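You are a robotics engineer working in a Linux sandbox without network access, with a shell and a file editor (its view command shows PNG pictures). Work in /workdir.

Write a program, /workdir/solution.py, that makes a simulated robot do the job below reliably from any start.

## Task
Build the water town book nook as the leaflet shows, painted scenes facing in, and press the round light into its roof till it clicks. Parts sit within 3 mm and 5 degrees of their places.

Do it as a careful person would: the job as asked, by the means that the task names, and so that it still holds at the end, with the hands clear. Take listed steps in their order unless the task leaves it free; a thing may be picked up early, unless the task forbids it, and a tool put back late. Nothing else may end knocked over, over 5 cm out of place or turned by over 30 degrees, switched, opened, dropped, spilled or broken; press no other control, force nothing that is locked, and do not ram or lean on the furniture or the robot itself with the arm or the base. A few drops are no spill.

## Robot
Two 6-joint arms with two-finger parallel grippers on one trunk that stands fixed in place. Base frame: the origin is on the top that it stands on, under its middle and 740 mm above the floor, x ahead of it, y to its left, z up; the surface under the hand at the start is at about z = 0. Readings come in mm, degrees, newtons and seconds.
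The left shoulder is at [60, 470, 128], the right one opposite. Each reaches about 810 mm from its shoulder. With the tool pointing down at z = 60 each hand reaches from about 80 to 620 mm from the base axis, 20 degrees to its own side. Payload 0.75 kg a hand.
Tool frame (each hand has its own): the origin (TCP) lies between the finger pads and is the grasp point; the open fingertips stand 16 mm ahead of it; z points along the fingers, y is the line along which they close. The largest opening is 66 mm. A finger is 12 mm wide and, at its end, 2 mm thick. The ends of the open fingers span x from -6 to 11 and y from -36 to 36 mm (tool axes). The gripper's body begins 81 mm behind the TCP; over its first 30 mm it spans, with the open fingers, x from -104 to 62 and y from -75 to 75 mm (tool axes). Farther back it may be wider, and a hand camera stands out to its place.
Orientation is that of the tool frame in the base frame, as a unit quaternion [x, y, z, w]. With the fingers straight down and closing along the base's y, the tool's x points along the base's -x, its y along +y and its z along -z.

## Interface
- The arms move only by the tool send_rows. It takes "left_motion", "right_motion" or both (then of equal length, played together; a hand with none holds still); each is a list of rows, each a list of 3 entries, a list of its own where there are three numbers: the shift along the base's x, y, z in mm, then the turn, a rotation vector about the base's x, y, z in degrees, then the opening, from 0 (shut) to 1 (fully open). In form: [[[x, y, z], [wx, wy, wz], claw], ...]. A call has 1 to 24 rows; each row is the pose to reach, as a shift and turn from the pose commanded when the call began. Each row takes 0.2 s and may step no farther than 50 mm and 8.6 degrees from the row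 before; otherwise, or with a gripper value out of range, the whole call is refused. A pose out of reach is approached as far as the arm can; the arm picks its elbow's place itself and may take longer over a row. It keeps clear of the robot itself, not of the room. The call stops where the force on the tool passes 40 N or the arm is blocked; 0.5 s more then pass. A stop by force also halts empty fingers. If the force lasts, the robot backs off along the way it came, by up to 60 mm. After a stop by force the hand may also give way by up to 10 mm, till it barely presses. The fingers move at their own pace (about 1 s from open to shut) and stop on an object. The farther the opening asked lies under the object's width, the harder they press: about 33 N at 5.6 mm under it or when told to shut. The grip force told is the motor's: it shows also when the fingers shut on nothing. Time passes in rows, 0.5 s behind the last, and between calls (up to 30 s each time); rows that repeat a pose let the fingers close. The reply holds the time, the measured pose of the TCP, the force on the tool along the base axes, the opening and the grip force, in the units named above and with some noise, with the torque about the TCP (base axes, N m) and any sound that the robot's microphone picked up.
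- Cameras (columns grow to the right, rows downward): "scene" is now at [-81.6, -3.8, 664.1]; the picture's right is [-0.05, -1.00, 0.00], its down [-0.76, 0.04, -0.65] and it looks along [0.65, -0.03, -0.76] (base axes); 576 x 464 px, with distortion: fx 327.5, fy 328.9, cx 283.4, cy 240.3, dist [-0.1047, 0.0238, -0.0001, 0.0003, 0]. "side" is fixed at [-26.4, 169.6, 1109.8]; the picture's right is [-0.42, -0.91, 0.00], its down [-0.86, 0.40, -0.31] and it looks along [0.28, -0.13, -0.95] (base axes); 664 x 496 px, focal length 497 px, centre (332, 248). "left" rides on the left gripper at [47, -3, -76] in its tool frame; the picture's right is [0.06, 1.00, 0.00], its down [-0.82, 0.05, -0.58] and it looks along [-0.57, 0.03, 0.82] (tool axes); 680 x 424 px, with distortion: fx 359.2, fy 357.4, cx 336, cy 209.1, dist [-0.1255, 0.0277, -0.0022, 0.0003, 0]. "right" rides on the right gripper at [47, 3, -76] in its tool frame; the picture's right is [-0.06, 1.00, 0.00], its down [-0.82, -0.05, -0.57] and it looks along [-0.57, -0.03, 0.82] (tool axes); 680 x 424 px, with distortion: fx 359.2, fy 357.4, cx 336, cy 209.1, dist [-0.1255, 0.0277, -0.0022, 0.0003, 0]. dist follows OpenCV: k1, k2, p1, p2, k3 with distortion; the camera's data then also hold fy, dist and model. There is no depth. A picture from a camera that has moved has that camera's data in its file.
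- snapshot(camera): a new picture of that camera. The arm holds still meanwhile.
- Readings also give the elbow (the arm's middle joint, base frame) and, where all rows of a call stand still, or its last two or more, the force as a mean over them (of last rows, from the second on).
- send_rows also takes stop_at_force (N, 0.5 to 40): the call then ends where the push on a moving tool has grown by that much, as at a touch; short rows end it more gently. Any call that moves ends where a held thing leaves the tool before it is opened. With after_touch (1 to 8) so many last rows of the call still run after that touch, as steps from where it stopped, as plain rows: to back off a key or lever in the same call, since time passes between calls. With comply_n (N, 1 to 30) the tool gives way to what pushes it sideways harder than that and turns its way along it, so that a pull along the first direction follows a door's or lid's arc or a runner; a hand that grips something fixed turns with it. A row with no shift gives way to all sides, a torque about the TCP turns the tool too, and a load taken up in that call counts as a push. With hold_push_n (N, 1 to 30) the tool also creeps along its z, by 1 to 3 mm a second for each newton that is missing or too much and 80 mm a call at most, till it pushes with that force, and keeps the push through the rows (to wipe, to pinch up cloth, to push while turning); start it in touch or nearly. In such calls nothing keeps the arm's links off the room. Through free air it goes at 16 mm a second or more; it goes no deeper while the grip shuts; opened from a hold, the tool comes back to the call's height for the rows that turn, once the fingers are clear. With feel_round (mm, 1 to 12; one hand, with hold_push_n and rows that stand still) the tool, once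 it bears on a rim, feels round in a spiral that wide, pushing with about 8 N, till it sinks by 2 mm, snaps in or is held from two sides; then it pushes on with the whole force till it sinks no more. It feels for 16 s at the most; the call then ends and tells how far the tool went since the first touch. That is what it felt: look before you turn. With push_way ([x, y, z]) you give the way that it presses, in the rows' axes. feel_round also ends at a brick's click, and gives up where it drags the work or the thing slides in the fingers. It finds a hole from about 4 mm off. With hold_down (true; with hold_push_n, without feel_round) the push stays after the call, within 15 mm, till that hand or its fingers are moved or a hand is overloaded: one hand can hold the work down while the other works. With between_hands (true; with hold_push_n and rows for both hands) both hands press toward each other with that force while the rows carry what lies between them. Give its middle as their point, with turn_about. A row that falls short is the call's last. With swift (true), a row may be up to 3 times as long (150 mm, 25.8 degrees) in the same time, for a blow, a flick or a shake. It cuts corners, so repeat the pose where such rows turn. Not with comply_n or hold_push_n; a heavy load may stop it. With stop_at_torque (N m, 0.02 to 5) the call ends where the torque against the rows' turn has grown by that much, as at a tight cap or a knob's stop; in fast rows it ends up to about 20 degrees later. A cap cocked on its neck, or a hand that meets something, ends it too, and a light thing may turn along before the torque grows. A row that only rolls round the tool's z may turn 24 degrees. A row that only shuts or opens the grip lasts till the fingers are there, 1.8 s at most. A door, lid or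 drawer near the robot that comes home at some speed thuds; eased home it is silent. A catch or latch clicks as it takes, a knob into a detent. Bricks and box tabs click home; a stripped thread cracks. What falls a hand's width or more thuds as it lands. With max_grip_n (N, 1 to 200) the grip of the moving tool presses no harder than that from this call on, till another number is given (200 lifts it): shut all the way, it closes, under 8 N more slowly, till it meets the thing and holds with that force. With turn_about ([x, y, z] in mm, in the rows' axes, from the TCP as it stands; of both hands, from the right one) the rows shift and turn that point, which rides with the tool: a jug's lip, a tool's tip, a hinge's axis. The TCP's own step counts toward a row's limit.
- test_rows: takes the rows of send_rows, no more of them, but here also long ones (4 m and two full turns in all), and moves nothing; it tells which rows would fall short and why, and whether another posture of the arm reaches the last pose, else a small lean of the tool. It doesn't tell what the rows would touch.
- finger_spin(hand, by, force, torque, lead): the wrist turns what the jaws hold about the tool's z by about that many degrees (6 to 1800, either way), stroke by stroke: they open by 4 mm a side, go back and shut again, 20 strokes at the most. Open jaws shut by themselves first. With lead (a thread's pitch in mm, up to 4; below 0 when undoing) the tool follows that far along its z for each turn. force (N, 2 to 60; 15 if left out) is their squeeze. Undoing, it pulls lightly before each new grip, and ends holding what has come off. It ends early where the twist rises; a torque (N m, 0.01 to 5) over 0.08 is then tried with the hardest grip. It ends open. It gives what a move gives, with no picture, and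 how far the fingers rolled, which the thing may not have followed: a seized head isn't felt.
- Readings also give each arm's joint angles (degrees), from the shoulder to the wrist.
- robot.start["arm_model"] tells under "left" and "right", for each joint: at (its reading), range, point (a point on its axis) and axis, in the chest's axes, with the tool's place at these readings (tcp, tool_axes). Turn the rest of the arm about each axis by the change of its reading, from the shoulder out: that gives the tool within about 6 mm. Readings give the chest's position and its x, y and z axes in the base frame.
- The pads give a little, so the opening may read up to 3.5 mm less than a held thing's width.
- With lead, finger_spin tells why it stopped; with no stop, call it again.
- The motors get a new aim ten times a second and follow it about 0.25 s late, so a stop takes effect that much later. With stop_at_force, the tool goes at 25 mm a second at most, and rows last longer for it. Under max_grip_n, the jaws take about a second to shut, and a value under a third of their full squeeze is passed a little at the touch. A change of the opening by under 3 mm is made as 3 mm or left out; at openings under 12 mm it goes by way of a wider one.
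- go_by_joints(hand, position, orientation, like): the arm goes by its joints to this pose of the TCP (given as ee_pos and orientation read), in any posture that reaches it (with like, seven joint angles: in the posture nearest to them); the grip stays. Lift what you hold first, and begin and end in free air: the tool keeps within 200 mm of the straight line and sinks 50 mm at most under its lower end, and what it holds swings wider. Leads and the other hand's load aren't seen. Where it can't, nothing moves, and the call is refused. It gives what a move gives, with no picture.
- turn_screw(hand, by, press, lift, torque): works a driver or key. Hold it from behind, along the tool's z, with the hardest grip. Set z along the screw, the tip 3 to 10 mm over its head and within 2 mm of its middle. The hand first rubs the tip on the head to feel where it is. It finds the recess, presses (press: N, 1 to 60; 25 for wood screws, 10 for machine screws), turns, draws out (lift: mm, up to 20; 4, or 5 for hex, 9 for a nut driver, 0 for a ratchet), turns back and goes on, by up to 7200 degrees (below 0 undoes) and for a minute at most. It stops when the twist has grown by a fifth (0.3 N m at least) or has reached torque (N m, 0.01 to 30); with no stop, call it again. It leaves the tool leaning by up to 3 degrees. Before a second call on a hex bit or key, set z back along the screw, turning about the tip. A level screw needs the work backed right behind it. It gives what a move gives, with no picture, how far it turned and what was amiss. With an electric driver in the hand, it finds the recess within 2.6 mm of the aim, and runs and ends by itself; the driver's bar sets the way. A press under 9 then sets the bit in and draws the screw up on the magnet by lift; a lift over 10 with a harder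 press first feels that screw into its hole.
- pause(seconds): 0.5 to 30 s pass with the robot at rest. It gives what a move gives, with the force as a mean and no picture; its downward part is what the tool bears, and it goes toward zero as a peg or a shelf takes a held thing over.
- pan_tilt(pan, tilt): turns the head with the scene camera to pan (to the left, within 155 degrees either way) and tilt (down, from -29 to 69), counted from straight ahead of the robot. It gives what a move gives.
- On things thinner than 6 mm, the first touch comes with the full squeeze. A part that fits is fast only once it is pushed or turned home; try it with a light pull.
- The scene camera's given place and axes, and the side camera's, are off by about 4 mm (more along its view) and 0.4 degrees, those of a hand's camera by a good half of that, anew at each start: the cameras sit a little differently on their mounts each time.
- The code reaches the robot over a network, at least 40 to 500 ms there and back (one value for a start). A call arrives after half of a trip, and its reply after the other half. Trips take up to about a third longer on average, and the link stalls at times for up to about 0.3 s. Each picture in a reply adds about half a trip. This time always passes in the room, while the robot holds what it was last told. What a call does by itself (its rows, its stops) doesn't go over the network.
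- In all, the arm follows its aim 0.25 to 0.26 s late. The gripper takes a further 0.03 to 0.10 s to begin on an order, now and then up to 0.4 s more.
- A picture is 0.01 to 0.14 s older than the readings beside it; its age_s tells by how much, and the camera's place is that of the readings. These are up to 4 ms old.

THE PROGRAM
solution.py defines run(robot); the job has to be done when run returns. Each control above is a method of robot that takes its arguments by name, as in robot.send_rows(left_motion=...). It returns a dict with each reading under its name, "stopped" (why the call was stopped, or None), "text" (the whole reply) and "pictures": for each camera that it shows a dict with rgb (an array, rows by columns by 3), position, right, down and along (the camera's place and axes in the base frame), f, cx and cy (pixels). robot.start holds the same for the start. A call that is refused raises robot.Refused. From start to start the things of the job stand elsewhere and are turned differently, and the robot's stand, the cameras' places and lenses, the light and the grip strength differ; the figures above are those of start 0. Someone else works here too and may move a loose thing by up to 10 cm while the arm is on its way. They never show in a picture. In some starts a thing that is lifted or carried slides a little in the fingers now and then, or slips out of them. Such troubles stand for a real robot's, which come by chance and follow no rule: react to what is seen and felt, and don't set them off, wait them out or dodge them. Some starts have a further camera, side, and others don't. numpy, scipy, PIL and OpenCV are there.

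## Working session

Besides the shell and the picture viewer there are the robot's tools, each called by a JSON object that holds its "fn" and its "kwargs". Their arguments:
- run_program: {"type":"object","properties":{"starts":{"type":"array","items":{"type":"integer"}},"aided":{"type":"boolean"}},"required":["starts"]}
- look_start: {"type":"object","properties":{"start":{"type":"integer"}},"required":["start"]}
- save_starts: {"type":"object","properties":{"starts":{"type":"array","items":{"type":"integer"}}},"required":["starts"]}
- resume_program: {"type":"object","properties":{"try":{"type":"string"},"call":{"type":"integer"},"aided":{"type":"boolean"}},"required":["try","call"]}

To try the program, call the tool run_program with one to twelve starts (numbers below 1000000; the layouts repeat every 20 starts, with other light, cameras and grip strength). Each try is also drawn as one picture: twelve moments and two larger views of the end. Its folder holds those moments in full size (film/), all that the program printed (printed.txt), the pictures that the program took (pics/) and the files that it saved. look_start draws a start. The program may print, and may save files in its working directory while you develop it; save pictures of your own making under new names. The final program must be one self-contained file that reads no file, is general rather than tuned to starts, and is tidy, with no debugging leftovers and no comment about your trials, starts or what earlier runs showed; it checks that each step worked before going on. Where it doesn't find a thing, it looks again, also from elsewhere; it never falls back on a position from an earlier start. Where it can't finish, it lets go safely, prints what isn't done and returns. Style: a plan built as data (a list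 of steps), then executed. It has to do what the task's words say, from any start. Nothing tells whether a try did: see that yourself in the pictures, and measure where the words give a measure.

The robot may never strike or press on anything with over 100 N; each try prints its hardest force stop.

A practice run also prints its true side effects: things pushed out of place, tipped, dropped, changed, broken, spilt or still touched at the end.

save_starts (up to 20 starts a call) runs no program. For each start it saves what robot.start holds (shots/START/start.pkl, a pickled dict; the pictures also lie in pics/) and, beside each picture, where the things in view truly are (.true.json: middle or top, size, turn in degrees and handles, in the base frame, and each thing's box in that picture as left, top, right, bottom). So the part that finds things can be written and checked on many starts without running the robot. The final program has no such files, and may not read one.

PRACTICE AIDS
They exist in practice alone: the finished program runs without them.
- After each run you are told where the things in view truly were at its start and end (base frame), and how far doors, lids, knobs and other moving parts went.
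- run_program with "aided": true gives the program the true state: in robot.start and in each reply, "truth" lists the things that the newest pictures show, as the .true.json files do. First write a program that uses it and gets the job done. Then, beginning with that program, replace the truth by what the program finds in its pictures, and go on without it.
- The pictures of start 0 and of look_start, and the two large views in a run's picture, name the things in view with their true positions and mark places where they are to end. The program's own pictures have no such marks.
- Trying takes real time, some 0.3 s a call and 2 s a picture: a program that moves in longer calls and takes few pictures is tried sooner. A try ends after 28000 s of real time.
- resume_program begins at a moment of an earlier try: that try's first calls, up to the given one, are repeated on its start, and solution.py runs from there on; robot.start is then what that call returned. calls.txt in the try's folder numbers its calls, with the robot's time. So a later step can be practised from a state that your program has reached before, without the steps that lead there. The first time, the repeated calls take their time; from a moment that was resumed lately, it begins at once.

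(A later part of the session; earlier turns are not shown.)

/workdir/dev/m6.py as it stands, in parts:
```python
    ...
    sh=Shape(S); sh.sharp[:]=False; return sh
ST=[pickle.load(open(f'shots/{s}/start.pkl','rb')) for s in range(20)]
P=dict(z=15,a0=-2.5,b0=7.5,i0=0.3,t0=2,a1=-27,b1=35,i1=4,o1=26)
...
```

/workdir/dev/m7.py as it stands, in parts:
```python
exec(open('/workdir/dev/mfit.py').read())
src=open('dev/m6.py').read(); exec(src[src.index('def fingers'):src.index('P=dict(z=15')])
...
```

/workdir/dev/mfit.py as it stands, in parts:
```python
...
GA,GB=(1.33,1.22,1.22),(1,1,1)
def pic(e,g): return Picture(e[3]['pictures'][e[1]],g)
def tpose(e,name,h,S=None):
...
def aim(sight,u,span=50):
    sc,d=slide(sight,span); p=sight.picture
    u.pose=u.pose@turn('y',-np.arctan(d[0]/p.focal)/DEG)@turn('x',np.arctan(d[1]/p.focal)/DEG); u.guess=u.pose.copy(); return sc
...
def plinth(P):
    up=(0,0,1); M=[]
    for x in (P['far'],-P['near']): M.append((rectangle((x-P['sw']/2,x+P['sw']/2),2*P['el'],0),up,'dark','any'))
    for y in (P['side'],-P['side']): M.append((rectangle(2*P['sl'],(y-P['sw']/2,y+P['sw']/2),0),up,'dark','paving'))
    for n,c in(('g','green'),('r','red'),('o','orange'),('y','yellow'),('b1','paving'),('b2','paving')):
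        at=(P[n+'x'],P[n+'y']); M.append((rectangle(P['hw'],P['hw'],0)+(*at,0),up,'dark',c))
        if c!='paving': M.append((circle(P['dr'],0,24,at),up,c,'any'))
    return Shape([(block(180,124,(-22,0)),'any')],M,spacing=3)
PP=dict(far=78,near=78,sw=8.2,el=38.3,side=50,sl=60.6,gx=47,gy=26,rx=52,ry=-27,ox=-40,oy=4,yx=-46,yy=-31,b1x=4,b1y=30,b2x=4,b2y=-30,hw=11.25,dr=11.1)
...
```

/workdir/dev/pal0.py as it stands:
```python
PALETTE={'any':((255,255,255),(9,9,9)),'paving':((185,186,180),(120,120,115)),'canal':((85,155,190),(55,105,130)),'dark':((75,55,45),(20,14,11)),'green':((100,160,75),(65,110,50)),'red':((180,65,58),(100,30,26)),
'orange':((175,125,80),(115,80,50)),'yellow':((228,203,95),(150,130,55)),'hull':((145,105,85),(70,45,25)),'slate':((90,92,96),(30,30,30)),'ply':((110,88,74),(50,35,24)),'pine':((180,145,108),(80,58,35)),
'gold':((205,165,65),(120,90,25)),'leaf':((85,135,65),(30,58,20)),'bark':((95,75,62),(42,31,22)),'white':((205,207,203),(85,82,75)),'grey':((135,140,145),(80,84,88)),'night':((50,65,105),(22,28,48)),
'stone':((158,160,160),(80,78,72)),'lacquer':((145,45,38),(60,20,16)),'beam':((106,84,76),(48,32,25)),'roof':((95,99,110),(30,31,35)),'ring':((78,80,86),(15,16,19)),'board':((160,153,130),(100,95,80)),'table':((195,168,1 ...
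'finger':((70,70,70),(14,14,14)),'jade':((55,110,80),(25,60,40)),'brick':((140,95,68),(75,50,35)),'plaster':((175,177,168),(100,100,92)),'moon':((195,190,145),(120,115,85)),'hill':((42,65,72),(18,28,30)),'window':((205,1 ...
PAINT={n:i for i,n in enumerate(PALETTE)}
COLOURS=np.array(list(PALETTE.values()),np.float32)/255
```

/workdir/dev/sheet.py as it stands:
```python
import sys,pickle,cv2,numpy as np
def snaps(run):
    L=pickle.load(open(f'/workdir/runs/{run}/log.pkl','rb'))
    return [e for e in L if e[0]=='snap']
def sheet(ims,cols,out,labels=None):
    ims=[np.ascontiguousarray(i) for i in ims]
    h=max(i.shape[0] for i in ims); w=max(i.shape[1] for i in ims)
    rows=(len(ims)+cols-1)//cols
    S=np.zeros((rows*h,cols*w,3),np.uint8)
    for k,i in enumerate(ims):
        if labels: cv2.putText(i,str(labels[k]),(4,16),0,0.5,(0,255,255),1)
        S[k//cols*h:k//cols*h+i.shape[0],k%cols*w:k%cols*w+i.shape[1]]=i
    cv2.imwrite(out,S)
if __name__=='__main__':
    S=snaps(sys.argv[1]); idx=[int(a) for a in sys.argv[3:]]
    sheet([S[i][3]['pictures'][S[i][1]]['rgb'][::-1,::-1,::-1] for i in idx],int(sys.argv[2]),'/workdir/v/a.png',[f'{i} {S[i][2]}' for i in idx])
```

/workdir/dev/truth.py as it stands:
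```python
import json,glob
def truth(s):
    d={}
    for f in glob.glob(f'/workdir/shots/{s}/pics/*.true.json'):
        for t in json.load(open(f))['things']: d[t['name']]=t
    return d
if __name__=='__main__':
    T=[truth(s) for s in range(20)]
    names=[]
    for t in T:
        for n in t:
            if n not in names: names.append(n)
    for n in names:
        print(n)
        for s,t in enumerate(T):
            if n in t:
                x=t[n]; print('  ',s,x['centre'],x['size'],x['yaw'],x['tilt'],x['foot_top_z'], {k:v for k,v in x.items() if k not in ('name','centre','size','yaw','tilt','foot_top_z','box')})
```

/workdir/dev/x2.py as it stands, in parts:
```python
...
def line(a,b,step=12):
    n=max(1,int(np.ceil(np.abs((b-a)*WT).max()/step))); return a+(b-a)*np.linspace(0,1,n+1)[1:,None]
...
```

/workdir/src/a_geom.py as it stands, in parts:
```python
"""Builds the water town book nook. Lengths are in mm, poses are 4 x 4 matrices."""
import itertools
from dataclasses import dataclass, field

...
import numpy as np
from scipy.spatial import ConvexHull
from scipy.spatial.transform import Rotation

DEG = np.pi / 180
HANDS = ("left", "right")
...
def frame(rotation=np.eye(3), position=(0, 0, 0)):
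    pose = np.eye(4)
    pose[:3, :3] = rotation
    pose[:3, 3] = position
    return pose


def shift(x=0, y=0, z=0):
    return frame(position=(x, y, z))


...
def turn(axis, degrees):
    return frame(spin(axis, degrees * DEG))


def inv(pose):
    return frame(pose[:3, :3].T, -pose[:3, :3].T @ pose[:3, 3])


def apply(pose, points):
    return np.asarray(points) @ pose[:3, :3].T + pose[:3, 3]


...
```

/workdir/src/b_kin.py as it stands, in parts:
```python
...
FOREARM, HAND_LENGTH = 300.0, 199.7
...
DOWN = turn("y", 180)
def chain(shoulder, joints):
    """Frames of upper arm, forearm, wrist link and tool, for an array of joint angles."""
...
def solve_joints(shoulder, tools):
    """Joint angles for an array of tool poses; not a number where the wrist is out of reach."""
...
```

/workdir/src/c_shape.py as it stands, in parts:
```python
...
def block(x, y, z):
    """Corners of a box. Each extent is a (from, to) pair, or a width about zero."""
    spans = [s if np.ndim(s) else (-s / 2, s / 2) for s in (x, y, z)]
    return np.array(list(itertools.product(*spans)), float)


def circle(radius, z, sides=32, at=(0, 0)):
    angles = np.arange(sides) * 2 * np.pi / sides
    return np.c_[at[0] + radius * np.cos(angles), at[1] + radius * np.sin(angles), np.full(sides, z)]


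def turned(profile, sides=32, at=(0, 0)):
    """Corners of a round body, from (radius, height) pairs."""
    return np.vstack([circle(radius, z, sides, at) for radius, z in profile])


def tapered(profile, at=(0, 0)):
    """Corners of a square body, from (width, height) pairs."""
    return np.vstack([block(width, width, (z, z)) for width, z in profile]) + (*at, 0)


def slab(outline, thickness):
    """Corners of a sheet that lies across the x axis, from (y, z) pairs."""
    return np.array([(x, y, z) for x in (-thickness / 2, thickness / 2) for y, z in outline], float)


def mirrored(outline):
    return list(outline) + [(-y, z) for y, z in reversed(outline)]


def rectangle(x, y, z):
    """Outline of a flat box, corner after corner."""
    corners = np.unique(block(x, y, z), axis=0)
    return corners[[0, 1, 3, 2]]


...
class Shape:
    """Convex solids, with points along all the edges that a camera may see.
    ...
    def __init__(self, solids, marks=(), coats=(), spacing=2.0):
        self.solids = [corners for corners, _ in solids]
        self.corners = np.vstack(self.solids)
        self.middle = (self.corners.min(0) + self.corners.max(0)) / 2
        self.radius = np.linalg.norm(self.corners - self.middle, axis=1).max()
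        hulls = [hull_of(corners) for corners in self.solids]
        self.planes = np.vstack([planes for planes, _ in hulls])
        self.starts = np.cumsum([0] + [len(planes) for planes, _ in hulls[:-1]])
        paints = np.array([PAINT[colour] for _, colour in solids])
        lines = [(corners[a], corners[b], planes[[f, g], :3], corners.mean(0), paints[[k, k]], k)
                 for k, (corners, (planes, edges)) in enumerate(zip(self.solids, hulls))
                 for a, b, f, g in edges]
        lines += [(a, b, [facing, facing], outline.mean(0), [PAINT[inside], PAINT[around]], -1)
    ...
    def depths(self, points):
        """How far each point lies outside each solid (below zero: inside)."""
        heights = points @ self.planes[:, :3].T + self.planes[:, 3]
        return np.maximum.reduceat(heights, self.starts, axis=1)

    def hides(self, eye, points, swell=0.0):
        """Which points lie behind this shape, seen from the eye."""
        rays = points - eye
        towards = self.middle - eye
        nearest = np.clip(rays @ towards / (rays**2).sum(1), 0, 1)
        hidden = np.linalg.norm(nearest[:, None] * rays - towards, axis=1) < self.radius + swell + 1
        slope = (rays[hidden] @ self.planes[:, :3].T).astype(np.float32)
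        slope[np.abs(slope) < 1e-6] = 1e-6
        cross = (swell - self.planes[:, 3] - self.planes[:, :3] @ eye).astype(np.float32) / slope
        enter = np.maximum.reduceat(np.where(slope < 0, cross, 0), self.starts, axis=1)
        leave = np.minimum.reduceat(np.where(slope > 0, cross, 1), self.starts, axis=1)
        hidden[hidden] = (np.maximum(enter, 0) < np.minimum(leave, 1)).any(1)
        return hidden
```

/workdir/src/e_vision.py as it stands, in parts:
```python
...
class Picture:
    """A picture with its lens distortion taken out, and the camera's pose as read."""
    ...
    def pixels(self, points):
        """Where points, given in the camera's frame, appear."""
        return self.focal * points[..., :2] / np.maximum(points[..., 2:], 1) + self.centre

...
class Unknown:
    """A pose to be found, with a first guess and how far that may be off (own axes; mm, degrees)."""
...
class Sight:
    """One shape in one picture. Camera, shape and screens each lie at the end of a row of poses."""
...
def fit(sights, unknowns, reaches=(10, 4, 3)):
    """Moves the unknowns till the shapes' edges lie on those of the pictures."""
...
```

View /workdir/v/b.png

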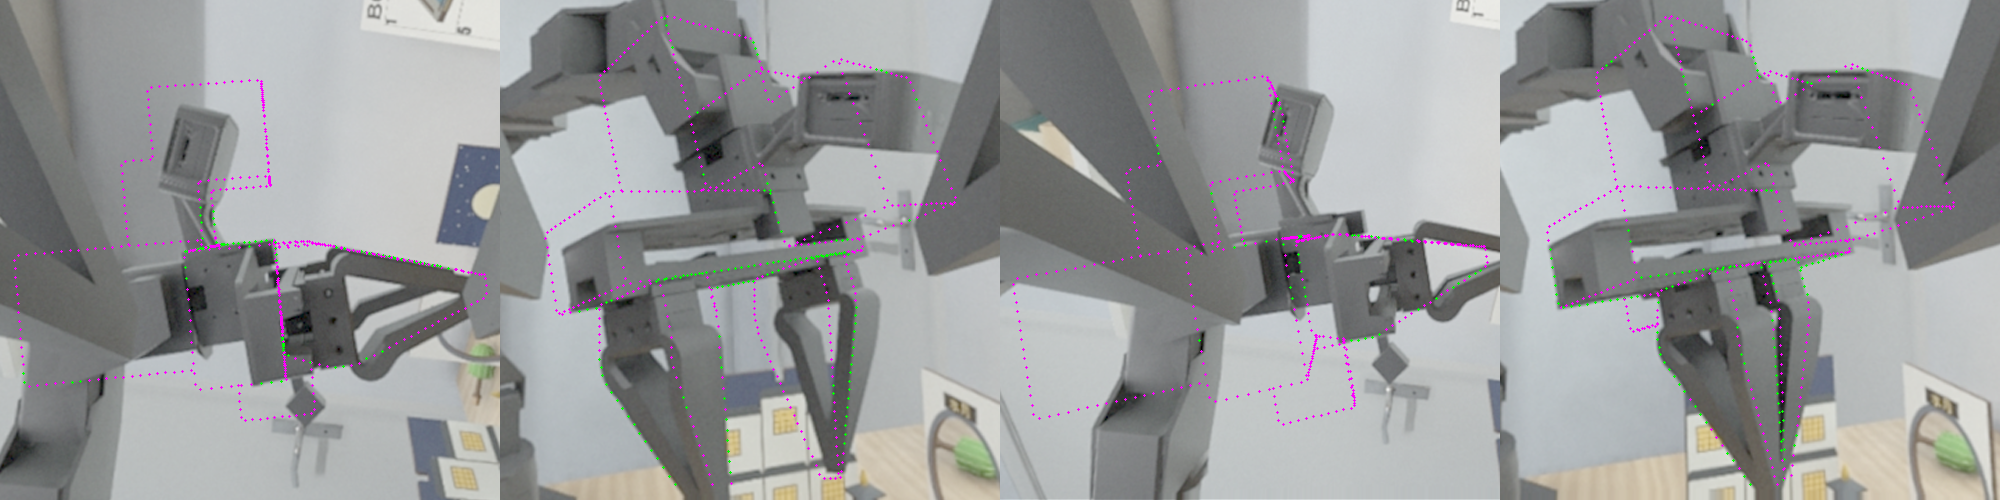

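```bash
cd /workdir && cat > dev/m8.py <<'E'
exec(open('/workdir/dev/mfit.py').read())
T=shift(320,-35,31); sh=plinth(PP)
def ortho(p,cam,z,k=1.6):
    X,Y=np.meshgrid(np.arange(220,-140,-1/k),np.arange(440,-440,-1/k),indexing='ij')
    u=p.pixels(apply(inv(cam)@T,np.stack([X,Y,np.full_like(X,z-31)],-1))).astype(np.float32)
    im=cv2.remap(np.ascontiguousarray(p.rgb[:,:,::-1]),u,None,cv2.INTER_CUBIC); im=(255*(im/255.)**.7).astype(np.uint8)
    for x in range(-100,201,50): cv2.line(im,(0,int((220-x)*k)),(2000,int((220-x)*k)),(255,0,255),1); cv2.putText(im,str(x),(0,int((220-x)*k)),0,.4,(0,255,255))
    for y in range(-400,401,50): cv2.line(im,(int((440-y)*k),0),(int((440-y)*k),2000),(255,0,255),1); cv2.putText(im,str(y),(int((440-y)*k),12),0,.4,(0,255,255))
    return im
ims=[]
for s,cam,z in((0,'side',15),(3,'scene',9)):
    st=pickle.load(open(f'shots/{s}/start.pkl','rb')); p=Picture(st['pictures'][cam],(1.1,1.1,1.1))
    c=Unknown(p.read,1,1); S=Sight(p,[c],sh,[T]); aim(S,c,10); c=Unknown(c.pose,3,.3); S=Sight(p,[c],sh,[T]); fit([S],[c],(3,3)); print(S.match)
    ims.append(ortho(p,c.pose,z))
sheet(ims,1,'v/b.png')
E
python dev/m8.py
```

```text
0.3942368483942109
0.3509269672684275
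```

View /workdir/v/b.png

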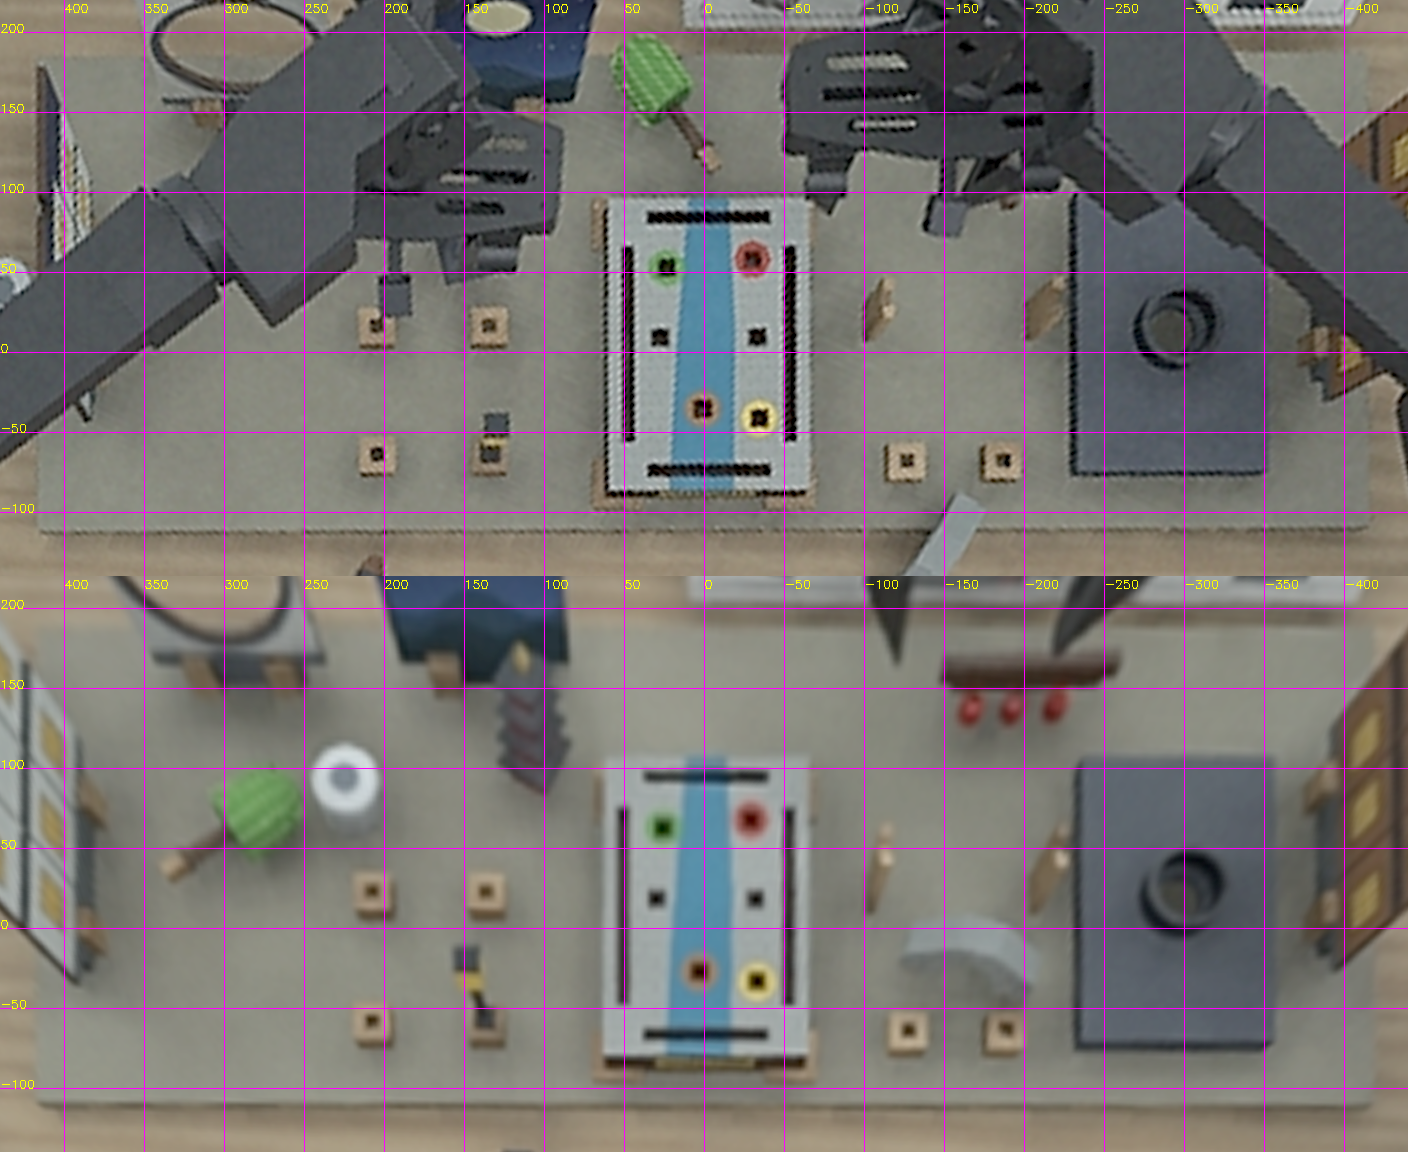

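```bash
cd /workdir
cat > dev/k4.py <<'E'
import pickle,sys
for f in ['src/a_geom.py','src/b_kin.py']: exec(open('/workdir/'+f).read())
np.set_printoptions(suppress=True,linewidth=250,precision=3)
SH={'left':np.array([60,470,128.]),'right':np.array([60,-470,128.])}
def jac(h,q):
    U,F,W,T=chain(SH[h],q); ax=[np.array([0,0,1.]),U[:3,1],F[:3,1],F[:3,2],W[:3,1],T[:3,2]]; pt=[SH[h],SH[h],F[:3,3],W[:3,3],W[:3,3],T[:3,3]]
    return np.array([np.r_[np.cross(a,T[:3,3]-p)/1000,a] for a,p in zip(ax,pt)]).T
def grav(h,q):
    U,F,W,T=chain(SH[h],q); ax=[U[:3,1],F[:3,1],F[:3,2],W[:3,1]]
    lev=lambda a,p,c:np.cross(c-p,[0,0,-1])@a/1000
    cs=[(SH[h]+F[:3,3])/2,(F[:3,3]+W[:3,3])/2,W[:3,3]+100*T[:3,2]]; m=[.8,.8,.9]
    return np.array([0,sum(mm*lev(ax[0],SH[h],c) for mm,c in zip(m,cs)),sum(mm*lev(ax[1],F[:3,3],c) for mm,c in zip(m[1:],cs[1:])),m[2]*lev(ax[2],W[:3,3],cs[2]),m[2]*lev(ax[3],W[:3,3],cs[2]),0])*9.81
for run,n in(('004_start0',999),('004_start3',999),('004_start1',999),('005_start1',999),('005_start0',999)):
    L=pickle.load(open(f'runs/{run}/log.pkl','rb')); D=[]; last={}
    for e in L:
        if e[0]!='move': continue
        h=e[1]; r=e[3]; qc=solve_joints(SH[h],e[2]); qm=solve_joints(SH[h],frame(Rotation.from_quat(r[h+'_orientation']).as_matrix(),r[h+'_ee_pos']))
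        tau=jac(h,qm).T@np.r_[r[h+'_wrist_force'],r[h+'_torque']]
        D.append((h,(qc-qm)/DEG,tau,grav(h,qm)))
    h=max(HANDS,key=lambda h:sum(d[0]==h for d in D)); D=[d for d in D if d[0]==h]
    u,tau,g=(np.array([d[k] for d in D]) for k in(1,2,3)); print(run,h,len(D))
    for j in range(6):
        X=np.c_[u[:,j],g[:,j],np.ones(len(u))]; c=np.linalg.lstsq(X,tau[:,j],rcond=None)[0]
        print('  ',j,'kp',round(c[0]/DEG,1),'g',c[1].round(3),'c',c[2].round(2),'res',(X@c-tau[:,j]).std().round(3),'tau sd',tau[:,j].std().round(3),'u',np.percentile(u[:,j],[5,25,50,75,95]),'grange',g[:,j].min().round(1),g[:,j].max().round(1))
E
python dev/k4.py
```

```text
004_start0 right 41
   0 kp -1.5 g 0.0 c 0.11 res 0.416 tau sd 0.416 u [-0.488 -0.111  0.192  0.528  0.956] grange 0.0 0.0
   1 kp -11.8 g 0.134 c -0.53 res 0.8 tau sd 0.945 u [-1.887 -0.298  0.149  1.143  2.635] grange -1.0 9.3
   2 kp -12.6 g 0.599 c -1.97 res 2.226 tau sd 2.248 u [-1.98  -0.202  0.354  1.199  2.505] grange 2.4 4.4
   3 kp 0.1 g -0.356 c -0.01 res 0.236 tau sd 0.252 u [-2.993 -1.199 -0.79   0.136  0.928] grange -0.4 0.4
   4 kp -11.5 g -1.463 c -0.03 res 1.354 tau sd 1.414 u [-3.918 -2.851 -1.234 -0.07   0.88 ] grange -0.5 0.5
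   5 kp -0.5 g 0.0 c 0.02 res 0.067 tau sd 0.068 u [-0.911  0.131  0.63   1.08   4.154] grange 0.0 0.0
004_start3 left 45
   0 kp -5.9 g 0.0 c -0.03 res 0.455 tau sd 0.457 u [-1.083 -0.414 -0.183  0.198  0.581] grange 0.0 0.0
   1 kp -13.6 g 0.109 c -0.53 res 0.708 tau sd 0.805 u [-1.366 -0.415  0.427  0.718  1.71 ] grange 0.5 9.1
   2 kp -13.9 g -0.402 c 1.42 res 1.728 tau sd 1.761 u [-1.251 -0.459  0.105  0.599  1.617] grange 2.3 4.3
   3 kp -0.7 g -0.304 c -0.04 res 0.247 tau sd 0.264 u [-1.06  -0.418  0.324  1.207  2.35 ] grange -0.7 0.5
   4 kp 0.9 g -1.527 c 0.15 res 1.115 tau sd 1.173 u [-2.27  -1.092 -0.45   0.034  1.331] grange -0.6 0.5
   5 kp -0.6 g 0.0 c -0.02 res 0.077 tau sd 0.079 u [-2.477 -0.606 -0.31  -0.003  0.632] grange 0.0 0.0
004_start1 right 180
   0 kp -35.3 g 0.0 c 0.27 res 0.304 tau sd 0.329 u [0.03  0.383 0.426 0.497 0.72 ] grange 0.0 0.0
   1 kp -42.6 g 0.034 c 0.07 res 0.669 tau sd 0.738 u [-0.703  0.365  0.429  0.566  0.941] grange 3.3 7.8
   2 kp -34.0 g 1.694 c -6.52 res 1.373 tau sd 1.392 u [-0.918 -0.641 -0.523 -0.407  0.42 ] grange 3.7 4.5
   3 kp 1.2 g 0.188 c 0.0 res 0.134 tau sd 0.136 u [-1.085 -0.944 -0.868 -0.793 -0.609] grange -0.8 0.6
   4 kp -29.3 g -0.998 c 0.01 res 0.836 tau sd 0.873 u [-0.693 -0.287 -0.121 -0.01   0.24 ] grange -0.5 0.7
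   5 kp -1.2 g 0.0 c 0.01 res 0.053 tau sd 0.055 u [0.066 0.327 0.361 0.417 0.954] grange 0.0 0.0
005_start1 right 271
   0 kp -40.4 g 0.0 c 0.14 res 0.288 tau sd 0.305 u [-0.132  0.159  0.188  0.227  0.506] grange 0.0 0.0
   1 kp -40.9 g -1.76 c 13.77 res 0.557 tau sd 0.589 u [-0.014  0.367  0.521  0.587  1.038] grange 7.5 7.6
   2 kp -98.2 g -3.918 c 13.69 res 1.148 tau sd 1.189 u [-1.312 -1.074 -0.96  -0.877 -0.753] grange 3.9 4.0
   3 kp -8.1 g -2.13 c 0.24 res 0.121 tau sd 0.125 u [-0.762 -0.589 -0.464 -0.363 -0.284] grange 0.1 0.1
   4 kp -100.1 g -5.021 c 1.25 res 0.631 tau sd 0.732 u [-0.004  0.182  0.361  0.472  0.652] grange 0.1 0.2
   5 kp -8.6 g 0.0 c 0.08 res 0.047 tau sd 0.055 u [0.2   0.47  0.546 0.596 0.739] grange 0.0 0.0
005_start0 right 49
   0 kp -39.0 g 0.0 c 0.1 res 0.262 tau sd 0.278 u [-0.179  0.127  0.154  0.212  0.34 ] grange 0.0 0.0
   1 kp -55.8 g 3.271 c -24.32 res 0.635 tau sd 0.734 u [-0.67   0.147  0.279  0.378  0.914] grange 7.5 7.6
   2 kp -178.9 g -6.846 c 24.07 res 1.127 tau sd 1.355 u [-1.158 -1.034 -0.863 -0.707 -0.474] grange 3.9 4.0
   3 kp -9.6 g -0.169 c -0.04 res 0.119 tau sd 0.121 u [-0.613 -0.476 -0.359 -0.27  -0.155] grange 0.1 0.1
   4 kp -64.7 g -5.285 c 1.0 res 0.778 tau sd 0.825 u [-0.025  0.21   0.326  0.527  0.741] grange 0.1 0.2
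   5 kp -8.1 g 0.0 c 0.06 res 0.042 tau sd 0.049 u [-0.05   0.27   0.337  0.411  0.52 ] grange 0.0 0.0
```

```bash
cd /workdir && cat > src/d_kit.py <<'E'
# ------------------------------------------------------------------ the kit

# Each paint as it looks lit and shaded, in a picture balanced on the plinth's paving.
PALETTE = {
    "any": ((255, 255, 255), (9, 9, 9)),
    "paving": ((185, 186, 180), (120, 120, 115)),
    "canal": ((85, 155, 190), (55, 105, 130)),
    "dark": ((75, 55, 45), (20, 14, 11)),
    "green": ((100, 160, 75), (65, 110, 50)),
    "red": ((180, 65, 58), (100, 30, 26)),
    "orange": ((175, 125, 80), (115, 80, 50)),
    "yellow": ((228, 203, 95), (150, 130, 55)),
    "hull": ((145, 105, 85), (70, 45, 25)),
    "slate": ((90, 92, 96), (30, 30, 30)),
    "ply": ((110, 88, 74), (50, 35, 24)),
    "pine": ((180, 145, 108), (80, 58, 35)),
    "gold": ((205, 165, 65), (120, 90, 25)),
    "leaf": ((85, 135, 65), (30, 58, 20)),
    "bark": ((95, 75, 62), (42, 31, 22)),
    "white": ((205, 207, 203), (85, 82, 75)),
    "grey": ((135, 140, 145), (80, 84, 88)),
    "night": ((50, 65, 105), (22, 28, 48)),
    "stone": ((158, 160, 160), (80, 78, 72)),
    "lacquer": ((145, 45, 38), (60, 20, 16)),
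    "beam": ((106, 84, 76), (48, 32, 25)),
    "roof": ((95, 99, 110), (30, 31, 35)),
    "ring": ((78, 80, 86), (15, 16, 19)),
    "board": ((160, 153, 130), (100, 95, 80)),
    "finger": ((80, 80, 80), (14, 14, 14)),
    "jade": ((55, 110, 80), (25, 60, 40)),
    "brick": ((140, 95, 68), (75, 50, 35)),
    "plaster": ((175, 177, 168), (100, 100, 92)),
    "moon": ((195, 190, 145), (120, 115, 85)),
    "hill": ((42, 65, 72), (18, 28, 30)),
    "paper": ((205, 205, 203), (130, 130, 128)),
}
PAINT = {name: index for index, name in enumerate(PALETTE)}
COLOURS = np.array(list(PALETTE.values()), np.float32) / 255

UP, FRONT, BACK = np.array([(0, 0, 1), (-1, 0, 0), (1, 0, 0)])
BOARD_TOP, PLINTH_TOP, PEG, PANEL_TOP = 9, 31, 14, 150
HOLES = {"green": (47, 26), "red": (52, -27), "orange": (-40, 4), "yellow": (-46, -31)}
BRIDGE_X, END_SLOT, SIDE_SLOT = 4, 78, 50


def plinth_shape():
    """The plinth. Its frame is the middle of its top, with x towards the far end of the canal."""
    marks = []
    for side in (-1, 1):
        marks += [(rectangle(8.2, 76.6, 0) + (side * END_SLOT, 0, 0), UP, "dark", "any"),
                  (rectangle(121.2, 8.2, 0) + (0, side * SIDE_SLOT, 0), UP, "dark", "paving"),
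                  (rectangle(11.25, 11.25, 0) + (BRIDGE_X, side * 30, 0), UP, "dark", "paving")]
    for colour, at in HOLES.items():
        marks += [(rectangle(11.25, 11.25, 0) + (*at, 0), UP, "dark", colour),
                  (circle(11.1, 0, 24, at), UP, colour, "any")]
    return Shape([(block(180, 124, (-22, 0)), "dark")], marks, [(UP, -1, "paving")], spacing=3)


def board_shape():
    """The board that the plinth is let into, with its holders, in the plinth's frame."""
    holders = [((22, 22, 12), at) for at in
               [(15, 135), (15, 205), (-65, 135), (-65, 205), (-70, -125), (-70, -185)]]
    for side in (-1, 1):
        holders += [((24, 6, 47), (20, -155 + 50 * side)),
                    ((22, 16, 18), (155, 135 + 26 * side)), ((22, 16, 18), (155, 285 + 26 * side)),
                    ((16, 22, 18), (30 + 42 * side, 385)), ((16, 22, 18), (40 + 42 * side, -385)),
                    ((30, 138, 6), (82 * side, 0))]
    top = BOARD_TOP - PLINTH_TOP
    solids = [(block(x, y, (top, top + z)) + (*at, 0), "pine") for (x, y, z), at in holders]
    return Shape([(block((-110, 190), 840, (-PLINTH_TOP, top)), "board")] + solids, spacing=5)


def leaflet_shape():
    """The leaflet on its stand; its frame is the middle of its lower edge."""
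    side = [(0, 0), (0, 4), (110, 265), (114, 265), (193, 0)]
    return Shape([(np.array([(x, y, z) for x, z in side for y in (-210, 210)], float), "paper")], spacing=6)


def peg(colour="ply", at=(0, 0)):
    return tapered([(8, 0), (8, PEG)], at), colour


def pagoda_shape():
    solids = [peg(), (turned([(3.2, 87), (3.2, 93), (1, 100)], 12), "gold")]
    for tier in range(4):
        z, room, eave = PEG + 17.9 * tier, 24.2 - 3.3 * tier, 34.6 - 2.86 * tier
        ridge = (room - 3.3, z + 16.7) if tier < 3 else (7, 87)
        solids += [(tapered([(room, max(z - 1.2, PEG)), (room, z + 12.5)]), "lacquer"),
                   (tapered([(eave, z + 12.5), (eave, z + 13.3), ridge]), "slate")]
    return Shape(solids)


def tree_shape():
    return Shape([peg("pine"), (turned([(8, PEG), (4.6, 19.2)], 16), "bark"),
                  (turned([(4.6, 19.2), (3.85, 48.5)], 16), "bark"),
                  (turned([(15.5, 48.5), (17.5, 52), (17.3, 80), (11.6, 90), (4.5, 96)], 24), "leaf")])


def bridge_shape():
    angles = np.radians([0, 22.5, 45, 67.5, 90])
    arch = np.c_[18 * np.cos(angles), PEG + 20 * np.sin(angles)]
    deck = np.c_[arch[:, 0], np.interp(arch[:, 0], (13, 40), (46, 28))]
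    pieces = [[arch[0], (40, PEG), (40, 28), deck[0]]]
    pieces += [[*arch[k:k + 2], *deck[k:k + 2]] for k in range(4)]
    solids = [(slab(np.array(piece) * (side, 1), 20), "stone") for piece in pieces for side in (-1, 1)]
    return Shape(solids + [peg(at=(0, -30)), peg(at=(0, 30))])


def boat_shape():
    hull = np.vstack([block(44, 8, (PEG, 23)), block(20, 18, (PEG, 23))])
    canopy = slab(mirrored([(8, 23), (8, 30.2), (5.2, 35), (2, 37)]), 18)
    return Shape([peg(), (hull, "hull"), (canopy, "slate")])


def lamp_shape():
    tiers = [(12.8, PEG, 18.3, "slate"), (5.5, 18.3, 59.3, "slate"), (14, 59.3, 75, "gold"), (14.2, 75, 78, "slate")]
    return Shape([peg()] + [(block(width, width, (low, high)), colour) for width, low, high, colour in tiers])


def ring_on_face(radius, height):
    return circle(radius, -2.5, 40)[:, [2, 0, 1]] + (0, 0, height)


def end_panel_shape(marks, coats):
    """Sky or gate. A panel stands across the x axis, with its painted face towards -x."""
    solids = [(block(5, 73.5, (0, PEG)), "ply"), (block(5, 105, (PEG, 164)), "ply")]
    return Shape(solids, marks, coats + [(BACK, 0, "any")], spacing=3)


def wall_shape(houses, back):
    solids = [(block(5, 118, (0, PEG)), "ply"), (block(5, 150, (PEG, 152)), "ply")]
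    top = np.array([(75, 152), (75, 164), (6.6, 164), (4.4, 161), (4.4, 152)])
    solids += [(slab(top * (side, 1), 5), "ply") for side in (-1, 1)]
    coats = [(FRONT, 0, "slate"), (FRONT, 25, houses), (FRONT, 125, "night"), (BACK, 0, back)]
    return Shape(solids, (), coats, spacing=3)


def beam_shape():
    solids = [(block(8, 105, (32.3, 44)), "beam"), (slab(mirrored([(43, 26.4), (47, 32.3)]), 8), "beam")]
    lantern = [(3, 0), (7.5, 4.5), (7.5, 13.5), (3, 18)]
    return Shape(solids + [(turned(lantern, 16, (0, y)), "red") for y in (-26, 0, 26)])


def roof_shape():
    return Shape([(block(175, 119, (0, 14)), "roof"), (turned([(25, 14), (25, 28)]), "ring")],
                 [(circle(20.5, 28), UP, "any", "ring")], spacing=3)


def light_shape():
    return Shape([(turned([(18, 0), (20, 2), (20, 24.3), (18.3, 26)]), "white")],
                 [(circle(9.1, 26), UP, "grey", "white")])


@dataclass
class Grip:
    """A way to take a part: the fingers close on a point, along the y axis turned by each of the turns."""
    point: tuple
    width: float
    turns: tuple = (90, 270)
    leans: tuple = tuple(range(0, 71, 10))
    reaches: tuple = (8,)
    penalty: float = 0.0

    def poses(self):
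        """The tool's poses in the part's frame, and what speaks against each."""
        return [(shift(*self.point) @ turn("z", about) @ turn("y", lean) @ DOWN @ turn("z", flip)
                 @ shift(-PAD_MIDDLE, 0, reach - FINGER_TIP), self.penalty + (lean / 45) ** 2)
                for about in self.turns for lean in self.leans for flip in (0, 180) for reach in self.reaches
                if lean or not flip]


@dataclass(eq=False)
class Part:
    """A part of the kit: how it looks, where it belongs, and where it was last seen."""
    name: str
    shape: Shape
    keys: tuple  # the paints by which it is spotted
    place: np.ndarray = None  # in the plinth's frame
    turns: tuple = (0,)  # turns about its upright axis that make no difference
    grips: tuple = ()
    rests: tuple = (np.eye(4),)  # the ways it may lie on the table
    tips: tuple = ((0, 0, 0),)  # the points that have to meet their holes
    depth: float = PEG
    aside: tuple = (0, 0)  # it comes down this far beside its place, clear of its neighbours
    pose: np.ndarray = None
    spread: np.ndarray = None
    state: str = "loose"


def kit():
    """The parts, by name."""
    def at(x, y, z=-PEG, about=0):
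        return shift(x, y, z) @ turn("z", about)

    half, quarters, round_about = (0, 180), (0, 90, 180, 270), tuple(range(0, 360, 15))
    upright, steep = np.eye(4), tuple(range(0, 91, 10))
    end_grips = [Grip((0, y, 156), 5, reaches=(10,), penalty=abs(y) / 15) for y in (0, -15, 15)]
    wall_grips = [Grip((0, y, 152), 5, reaches=(12,), penalty=abs(y) / 15) for y in (0, -18, 18)]
    end_tips, wall_tips = [((0, -y, 0), (0, y, 0)) for y in (36, 59)]
    sky = end_panel_shape([(ring_on_face(18.8, 118.5), FRONT, "moon", "night")],
                          [(FRONT, 0, "hill"), (FRONT, 50, "night")])
    gate = end_panel_shape([(ring_on_face(51.4, 88), FRONT, "slate", "plaster"),
                            (ring_on_face(45.3, 88), FRONT, "any", "slate")],
                           [(FRONT, 0, "slate"), (FRONT, 22, "plaster")])
    parts = [
        Part("plinth", plinth_shape(), ("canal",), np.eye(4), state="placed"),
        Part("leaflet", leaflet_shape(), ("paper",)),
        Part("tree", tree_shape(), ("leaf",), at(*HOLES["green"]), quarters,
             [Grip((0, 0, 67), 35, round_about, steep, (7,))],
             [turn("y", 90) @ turn("z", roll) for roll in (0, 30, 60)] + [upright]),
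        Part("pagoda", pagoda_shape(), ("lacquer", "slate"), at(*HOLES["red"]), quarters,
             [Grip((0, 0, 80.5), 26, quarters, steep, (10,))], [upright, turn("y", 94.6)]),
        Part("bridge", bridge_shape(), ("stone",), at(BRIDGE_X, 0), half,
             [Grip((0, y, 41), 20, leans=steep, reaches=(6,), penalty=abs(y) / 8) for y in (0, -6, 6)]
             + [Grip((0, 0, 40), 12, (0, 180), (90,), (6,), 9)],
             [upright, turn("y", 90)], ((0, -30, 0), (0, 30, 0))),
        Part("boat", boat_shape(), ("hull", "slate"), at(*HOLES["orange"]), half,
             [Grip((0, 0, 24), 18, half, reaches=(6,)), Grip((0, 0, 21), 44, leans=steep, reaches=(4,), penalty=2)],
             [upright, turn("x", 90)]),
        Part("lamp", lamp_shape(), ("gold",), at(*HOLES["yellow"]), quarters,
             [Grip((0, 0, 68), 14, quarters, steep, (8, 4))], [upright, turn("y", 90)]),
        Part("sky", sky, ("night",), at(END_SLOT, 0), grips=end_grips, tips=end_tips, aside=(8, 0)),
        Part("green wall", wall_shape("plaster", "jade"), ("plaster", "jade"), at(0, SIDE_SLOT, about=90),
             grips=wall_grips, tips=wall_tips, aside=(-8, 8)),
        Part("red wall", wall_shape("brick", "lacquer"), ("brick", "lacquer"), at(0, -SIDE_SLOT, about=-90),
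             grips=wall_grips, tips=wall_tips, aside=(-8, -8)),
        Part("gate", gate, ("plaster",), at(-END_SLOT, 0), grips=end_grips, tips=end_tips, aside=(-10, 0)),
        Part("beam", beam_shape(), ("beam", "red"), at(0, 0, PANEL_TOP - 44), half,
             [Grip((0, 0, 37), 8, leans=steep)], [upright, turn("y", 96)],
             ((0, -50, 32), (0, 50, 32)), depth=12),
        Part("roof", roof_shape(), ("roof",), at(0, 0, PANEL_TOP - 8), half,
             [Grip((0, 0, 23), 50, round_about, reaches=(6, 3))],
             tips=[(x, y, 0) for x in (-80, 80) for y in (-52, 52)], depth=8),
        Part("light", light_shape(), ("white",), at(0, 0, PANEL_TOP + 6), round_about,
             [Grip((0, 0, 22), 40, round_about, reaches=(5, 2))], [upright, turn("x", 180), turn("x", 90)]),
    ]
    return {part.name: part for part in parts}


E
cat > src/f_body.py <<'E'
# ------------------------------------------------------------------ the robot's body

FULL_OPENING, FINGER_TIP, PAD_MIDDLE = 66, 16, 2.7
FINGER = np.array([(16, -2.4, 7.8, 0, 2), (-60, -23.2, 25.5, 4, 26)])  # z, then from and to in x and y
PALM = Shape([(block((-26, 30), 150, (-113, -81)), "finger"), (block(60, 62, (-215, -113)), "finger"),
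              (block((-104, -26), 48, (-138, -92)), "finger"), (block((30, 62), 22, (-100, -64)), "finger")], spacing=50)
FOREARM_SHAPE = Shape([(block(56, 84, (-30, FOREARM + 20)), "finger")], spacing=50)
UPPER_ARM_SHAPE = Shape([(block((-30, 30), 90, (0, 300)), "finger"), (block((-30, 85), 90, (270, 330)), "finger")],
                        spacing=50)
FOOT = Shape([(turned([(105, -128), (105, -105), (70, -55), (70, 25)], 12), "finger")], spacing=50)
MAST = Shape([(turned([(62, 0), (62, 60), (45, 90)], 12, (-10, 0)), "finger"),
              (block((-130, 25), 70, (0, 600)), "finger")], spacing=50)
PALM_BALLS = np.array([(x, y, -97, 22) for x in (-10, 14) for y in (-58, -29, 0, 29, 58)]
                      + [(-82, 0, -112, 34), (-48, 0, -125, 28), (47, 0, -82, 20)]
                      + [(0, 0, z, 42) for z in (-135, -168, -200)], float)
FOREARM_BALLS = np.array([(0, 0, z, 45) for z in range(0, 280, 45)], float)


@functools.cache
def finger_shape(opening):
    """Both fingers, at an opening in whole millimetres."""
    base = (-81, -23.2, 20, 4, 26)
    return Shape([(np.vstack([block((back, front), side * (opening / 2 + np.array([inner, outer])), (z, z))
                              for z, back, front, inner, outer in [*FINGER, base]]), "finger")
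                  for side in (-1, 1)], spacing=3)


@functools.cache
def hand_balls(opening):
    """Balls (centre, radius) that fill the gripper, in the tool's frame."""
    balls = []
    for z in (15, 12, 8, 3, -3, -10, -18, -28, -40, -54, -70):
        back, front, inner, outer = (np.interp(z, FINGER[::-1, 0], FINGER[::-1, k]) for k in range(1, 5))
        radius = (outer - inner) / 2
        balls += [(x, side * (opening / 2 + inner + radius), z, radius * 1.1)
                  for x in np.linspace(back + 0.7 * radius, front - 0.7 * radius, 3) for side in (-1, 1)]
    return np.vstack([balls, PALM_BALLS])


def load_balls(part, hold):
    """Balls that cover a held part; hold is its pose in the tool's frame."""
    shape = part.shape
    axes = [np.linspace(-half, half, 1 + 2 * int(np.ceil(half / 14))) for half in shape.half]
    grid = np.stack(np.meshgrid(*axes), -1).reshape(-1, 3) + shape.middle
    points = np.vstack([shape.points, grid[shape.depths(grid).min(1) < -0.1]])
    points = points[np.unique(np.round(points / 9), axis=0, return_index=True)[1]]
    return np.c_[apply(hold, points), np.full(len(points), 2)]


E
python - <<'E'
s=open('/workdir/src/a_geom.py').read()
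s=s.replace("import itertools\n","import functools\nimport itertools\n").replace("from scipy.spatial import ConvexHull\n","from scipy.sparse.csgraph import dijkstra\nfrom scipy.spatial import ConvexHull\n")
open('/workdir/src/a_geom.py','w').write(s)
s=open('/workdir/src/c_shape.py').read()
s=s.replace("        self.radius =","        self.half = self.corners.max(0) - self.middle\n        self.radius =")
s=s.replace("    def hides(",'''    def distances(self, points, care):
        """At least how far each point is from the shape; coarse beyond the distances cared for."""
        distance = np.linalg.norm(np.maximum(np.abs(points - self.middle) - self.half, 0), axis=1)
        near = distance < care
        exact = self.depths(points[near]).min(1)
        distance[near] = np.where(exact < 0, exact, np.maximum(exact, distance[near]))
        return distance

    def hides(''')
open('/workdir/src/c_shape.py','w').write(s)
E
cat > dev/m9.py <<'E'
exec(open('/workdir/dev/mfit.py').read())
from truth import truth
# back-project picked pixels of the start pictures: leaflet corners, table's far edge, mast
st=pickle.load(open('shots/0/start.pkl','rb'))
ims=[]
for s in (0,4,9):
    st=pickle.load(open(f'shots/{s}/start.pkl','rb'))
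    for cam in('scene','side'):
        if cam not in st['pictures']: continue
        p=Picture(st['pictures'][cam]); im=np.ascontiguousarray((255*(p.rgb/255.)**.7).astype(np.uint8)[:,:,::-1])
        def line(a,b,c=(0,255,255)):
            u=p.pixels(apply(inv(p.read),[a,b])).round().astype(int); cv2.line(im,tuple(u[0].tolist()),tuple(u[1].tolist()),c,1)
        L=np.array(truth(s)['book nook leaflet']['centre'])*(1,1,0)-(96.5,0,0)
        for x,z in[(0,0),(110,265),(193,0)]: line(L+(x,-210,z),L+(x,210,z))
        for y in(-210,210): line(L+(0,y,0),L+(110,y,265))
        for x in(700,800): line((x,-700,0),(x,700,0),(255,0,255))
        for c,r in(((-10,0),62),((60,470),105),((60,-470),105)):
            C_=circle(r,0,24,c)
            for a,b in zip(C_,np.roll(C_,1,0)): line(a,b,(0,255,0))
        ims.append(im)
sheet(ims[:3],3,'v/b.png')
E
python dev/m9.py
```

```text
(no output)
```

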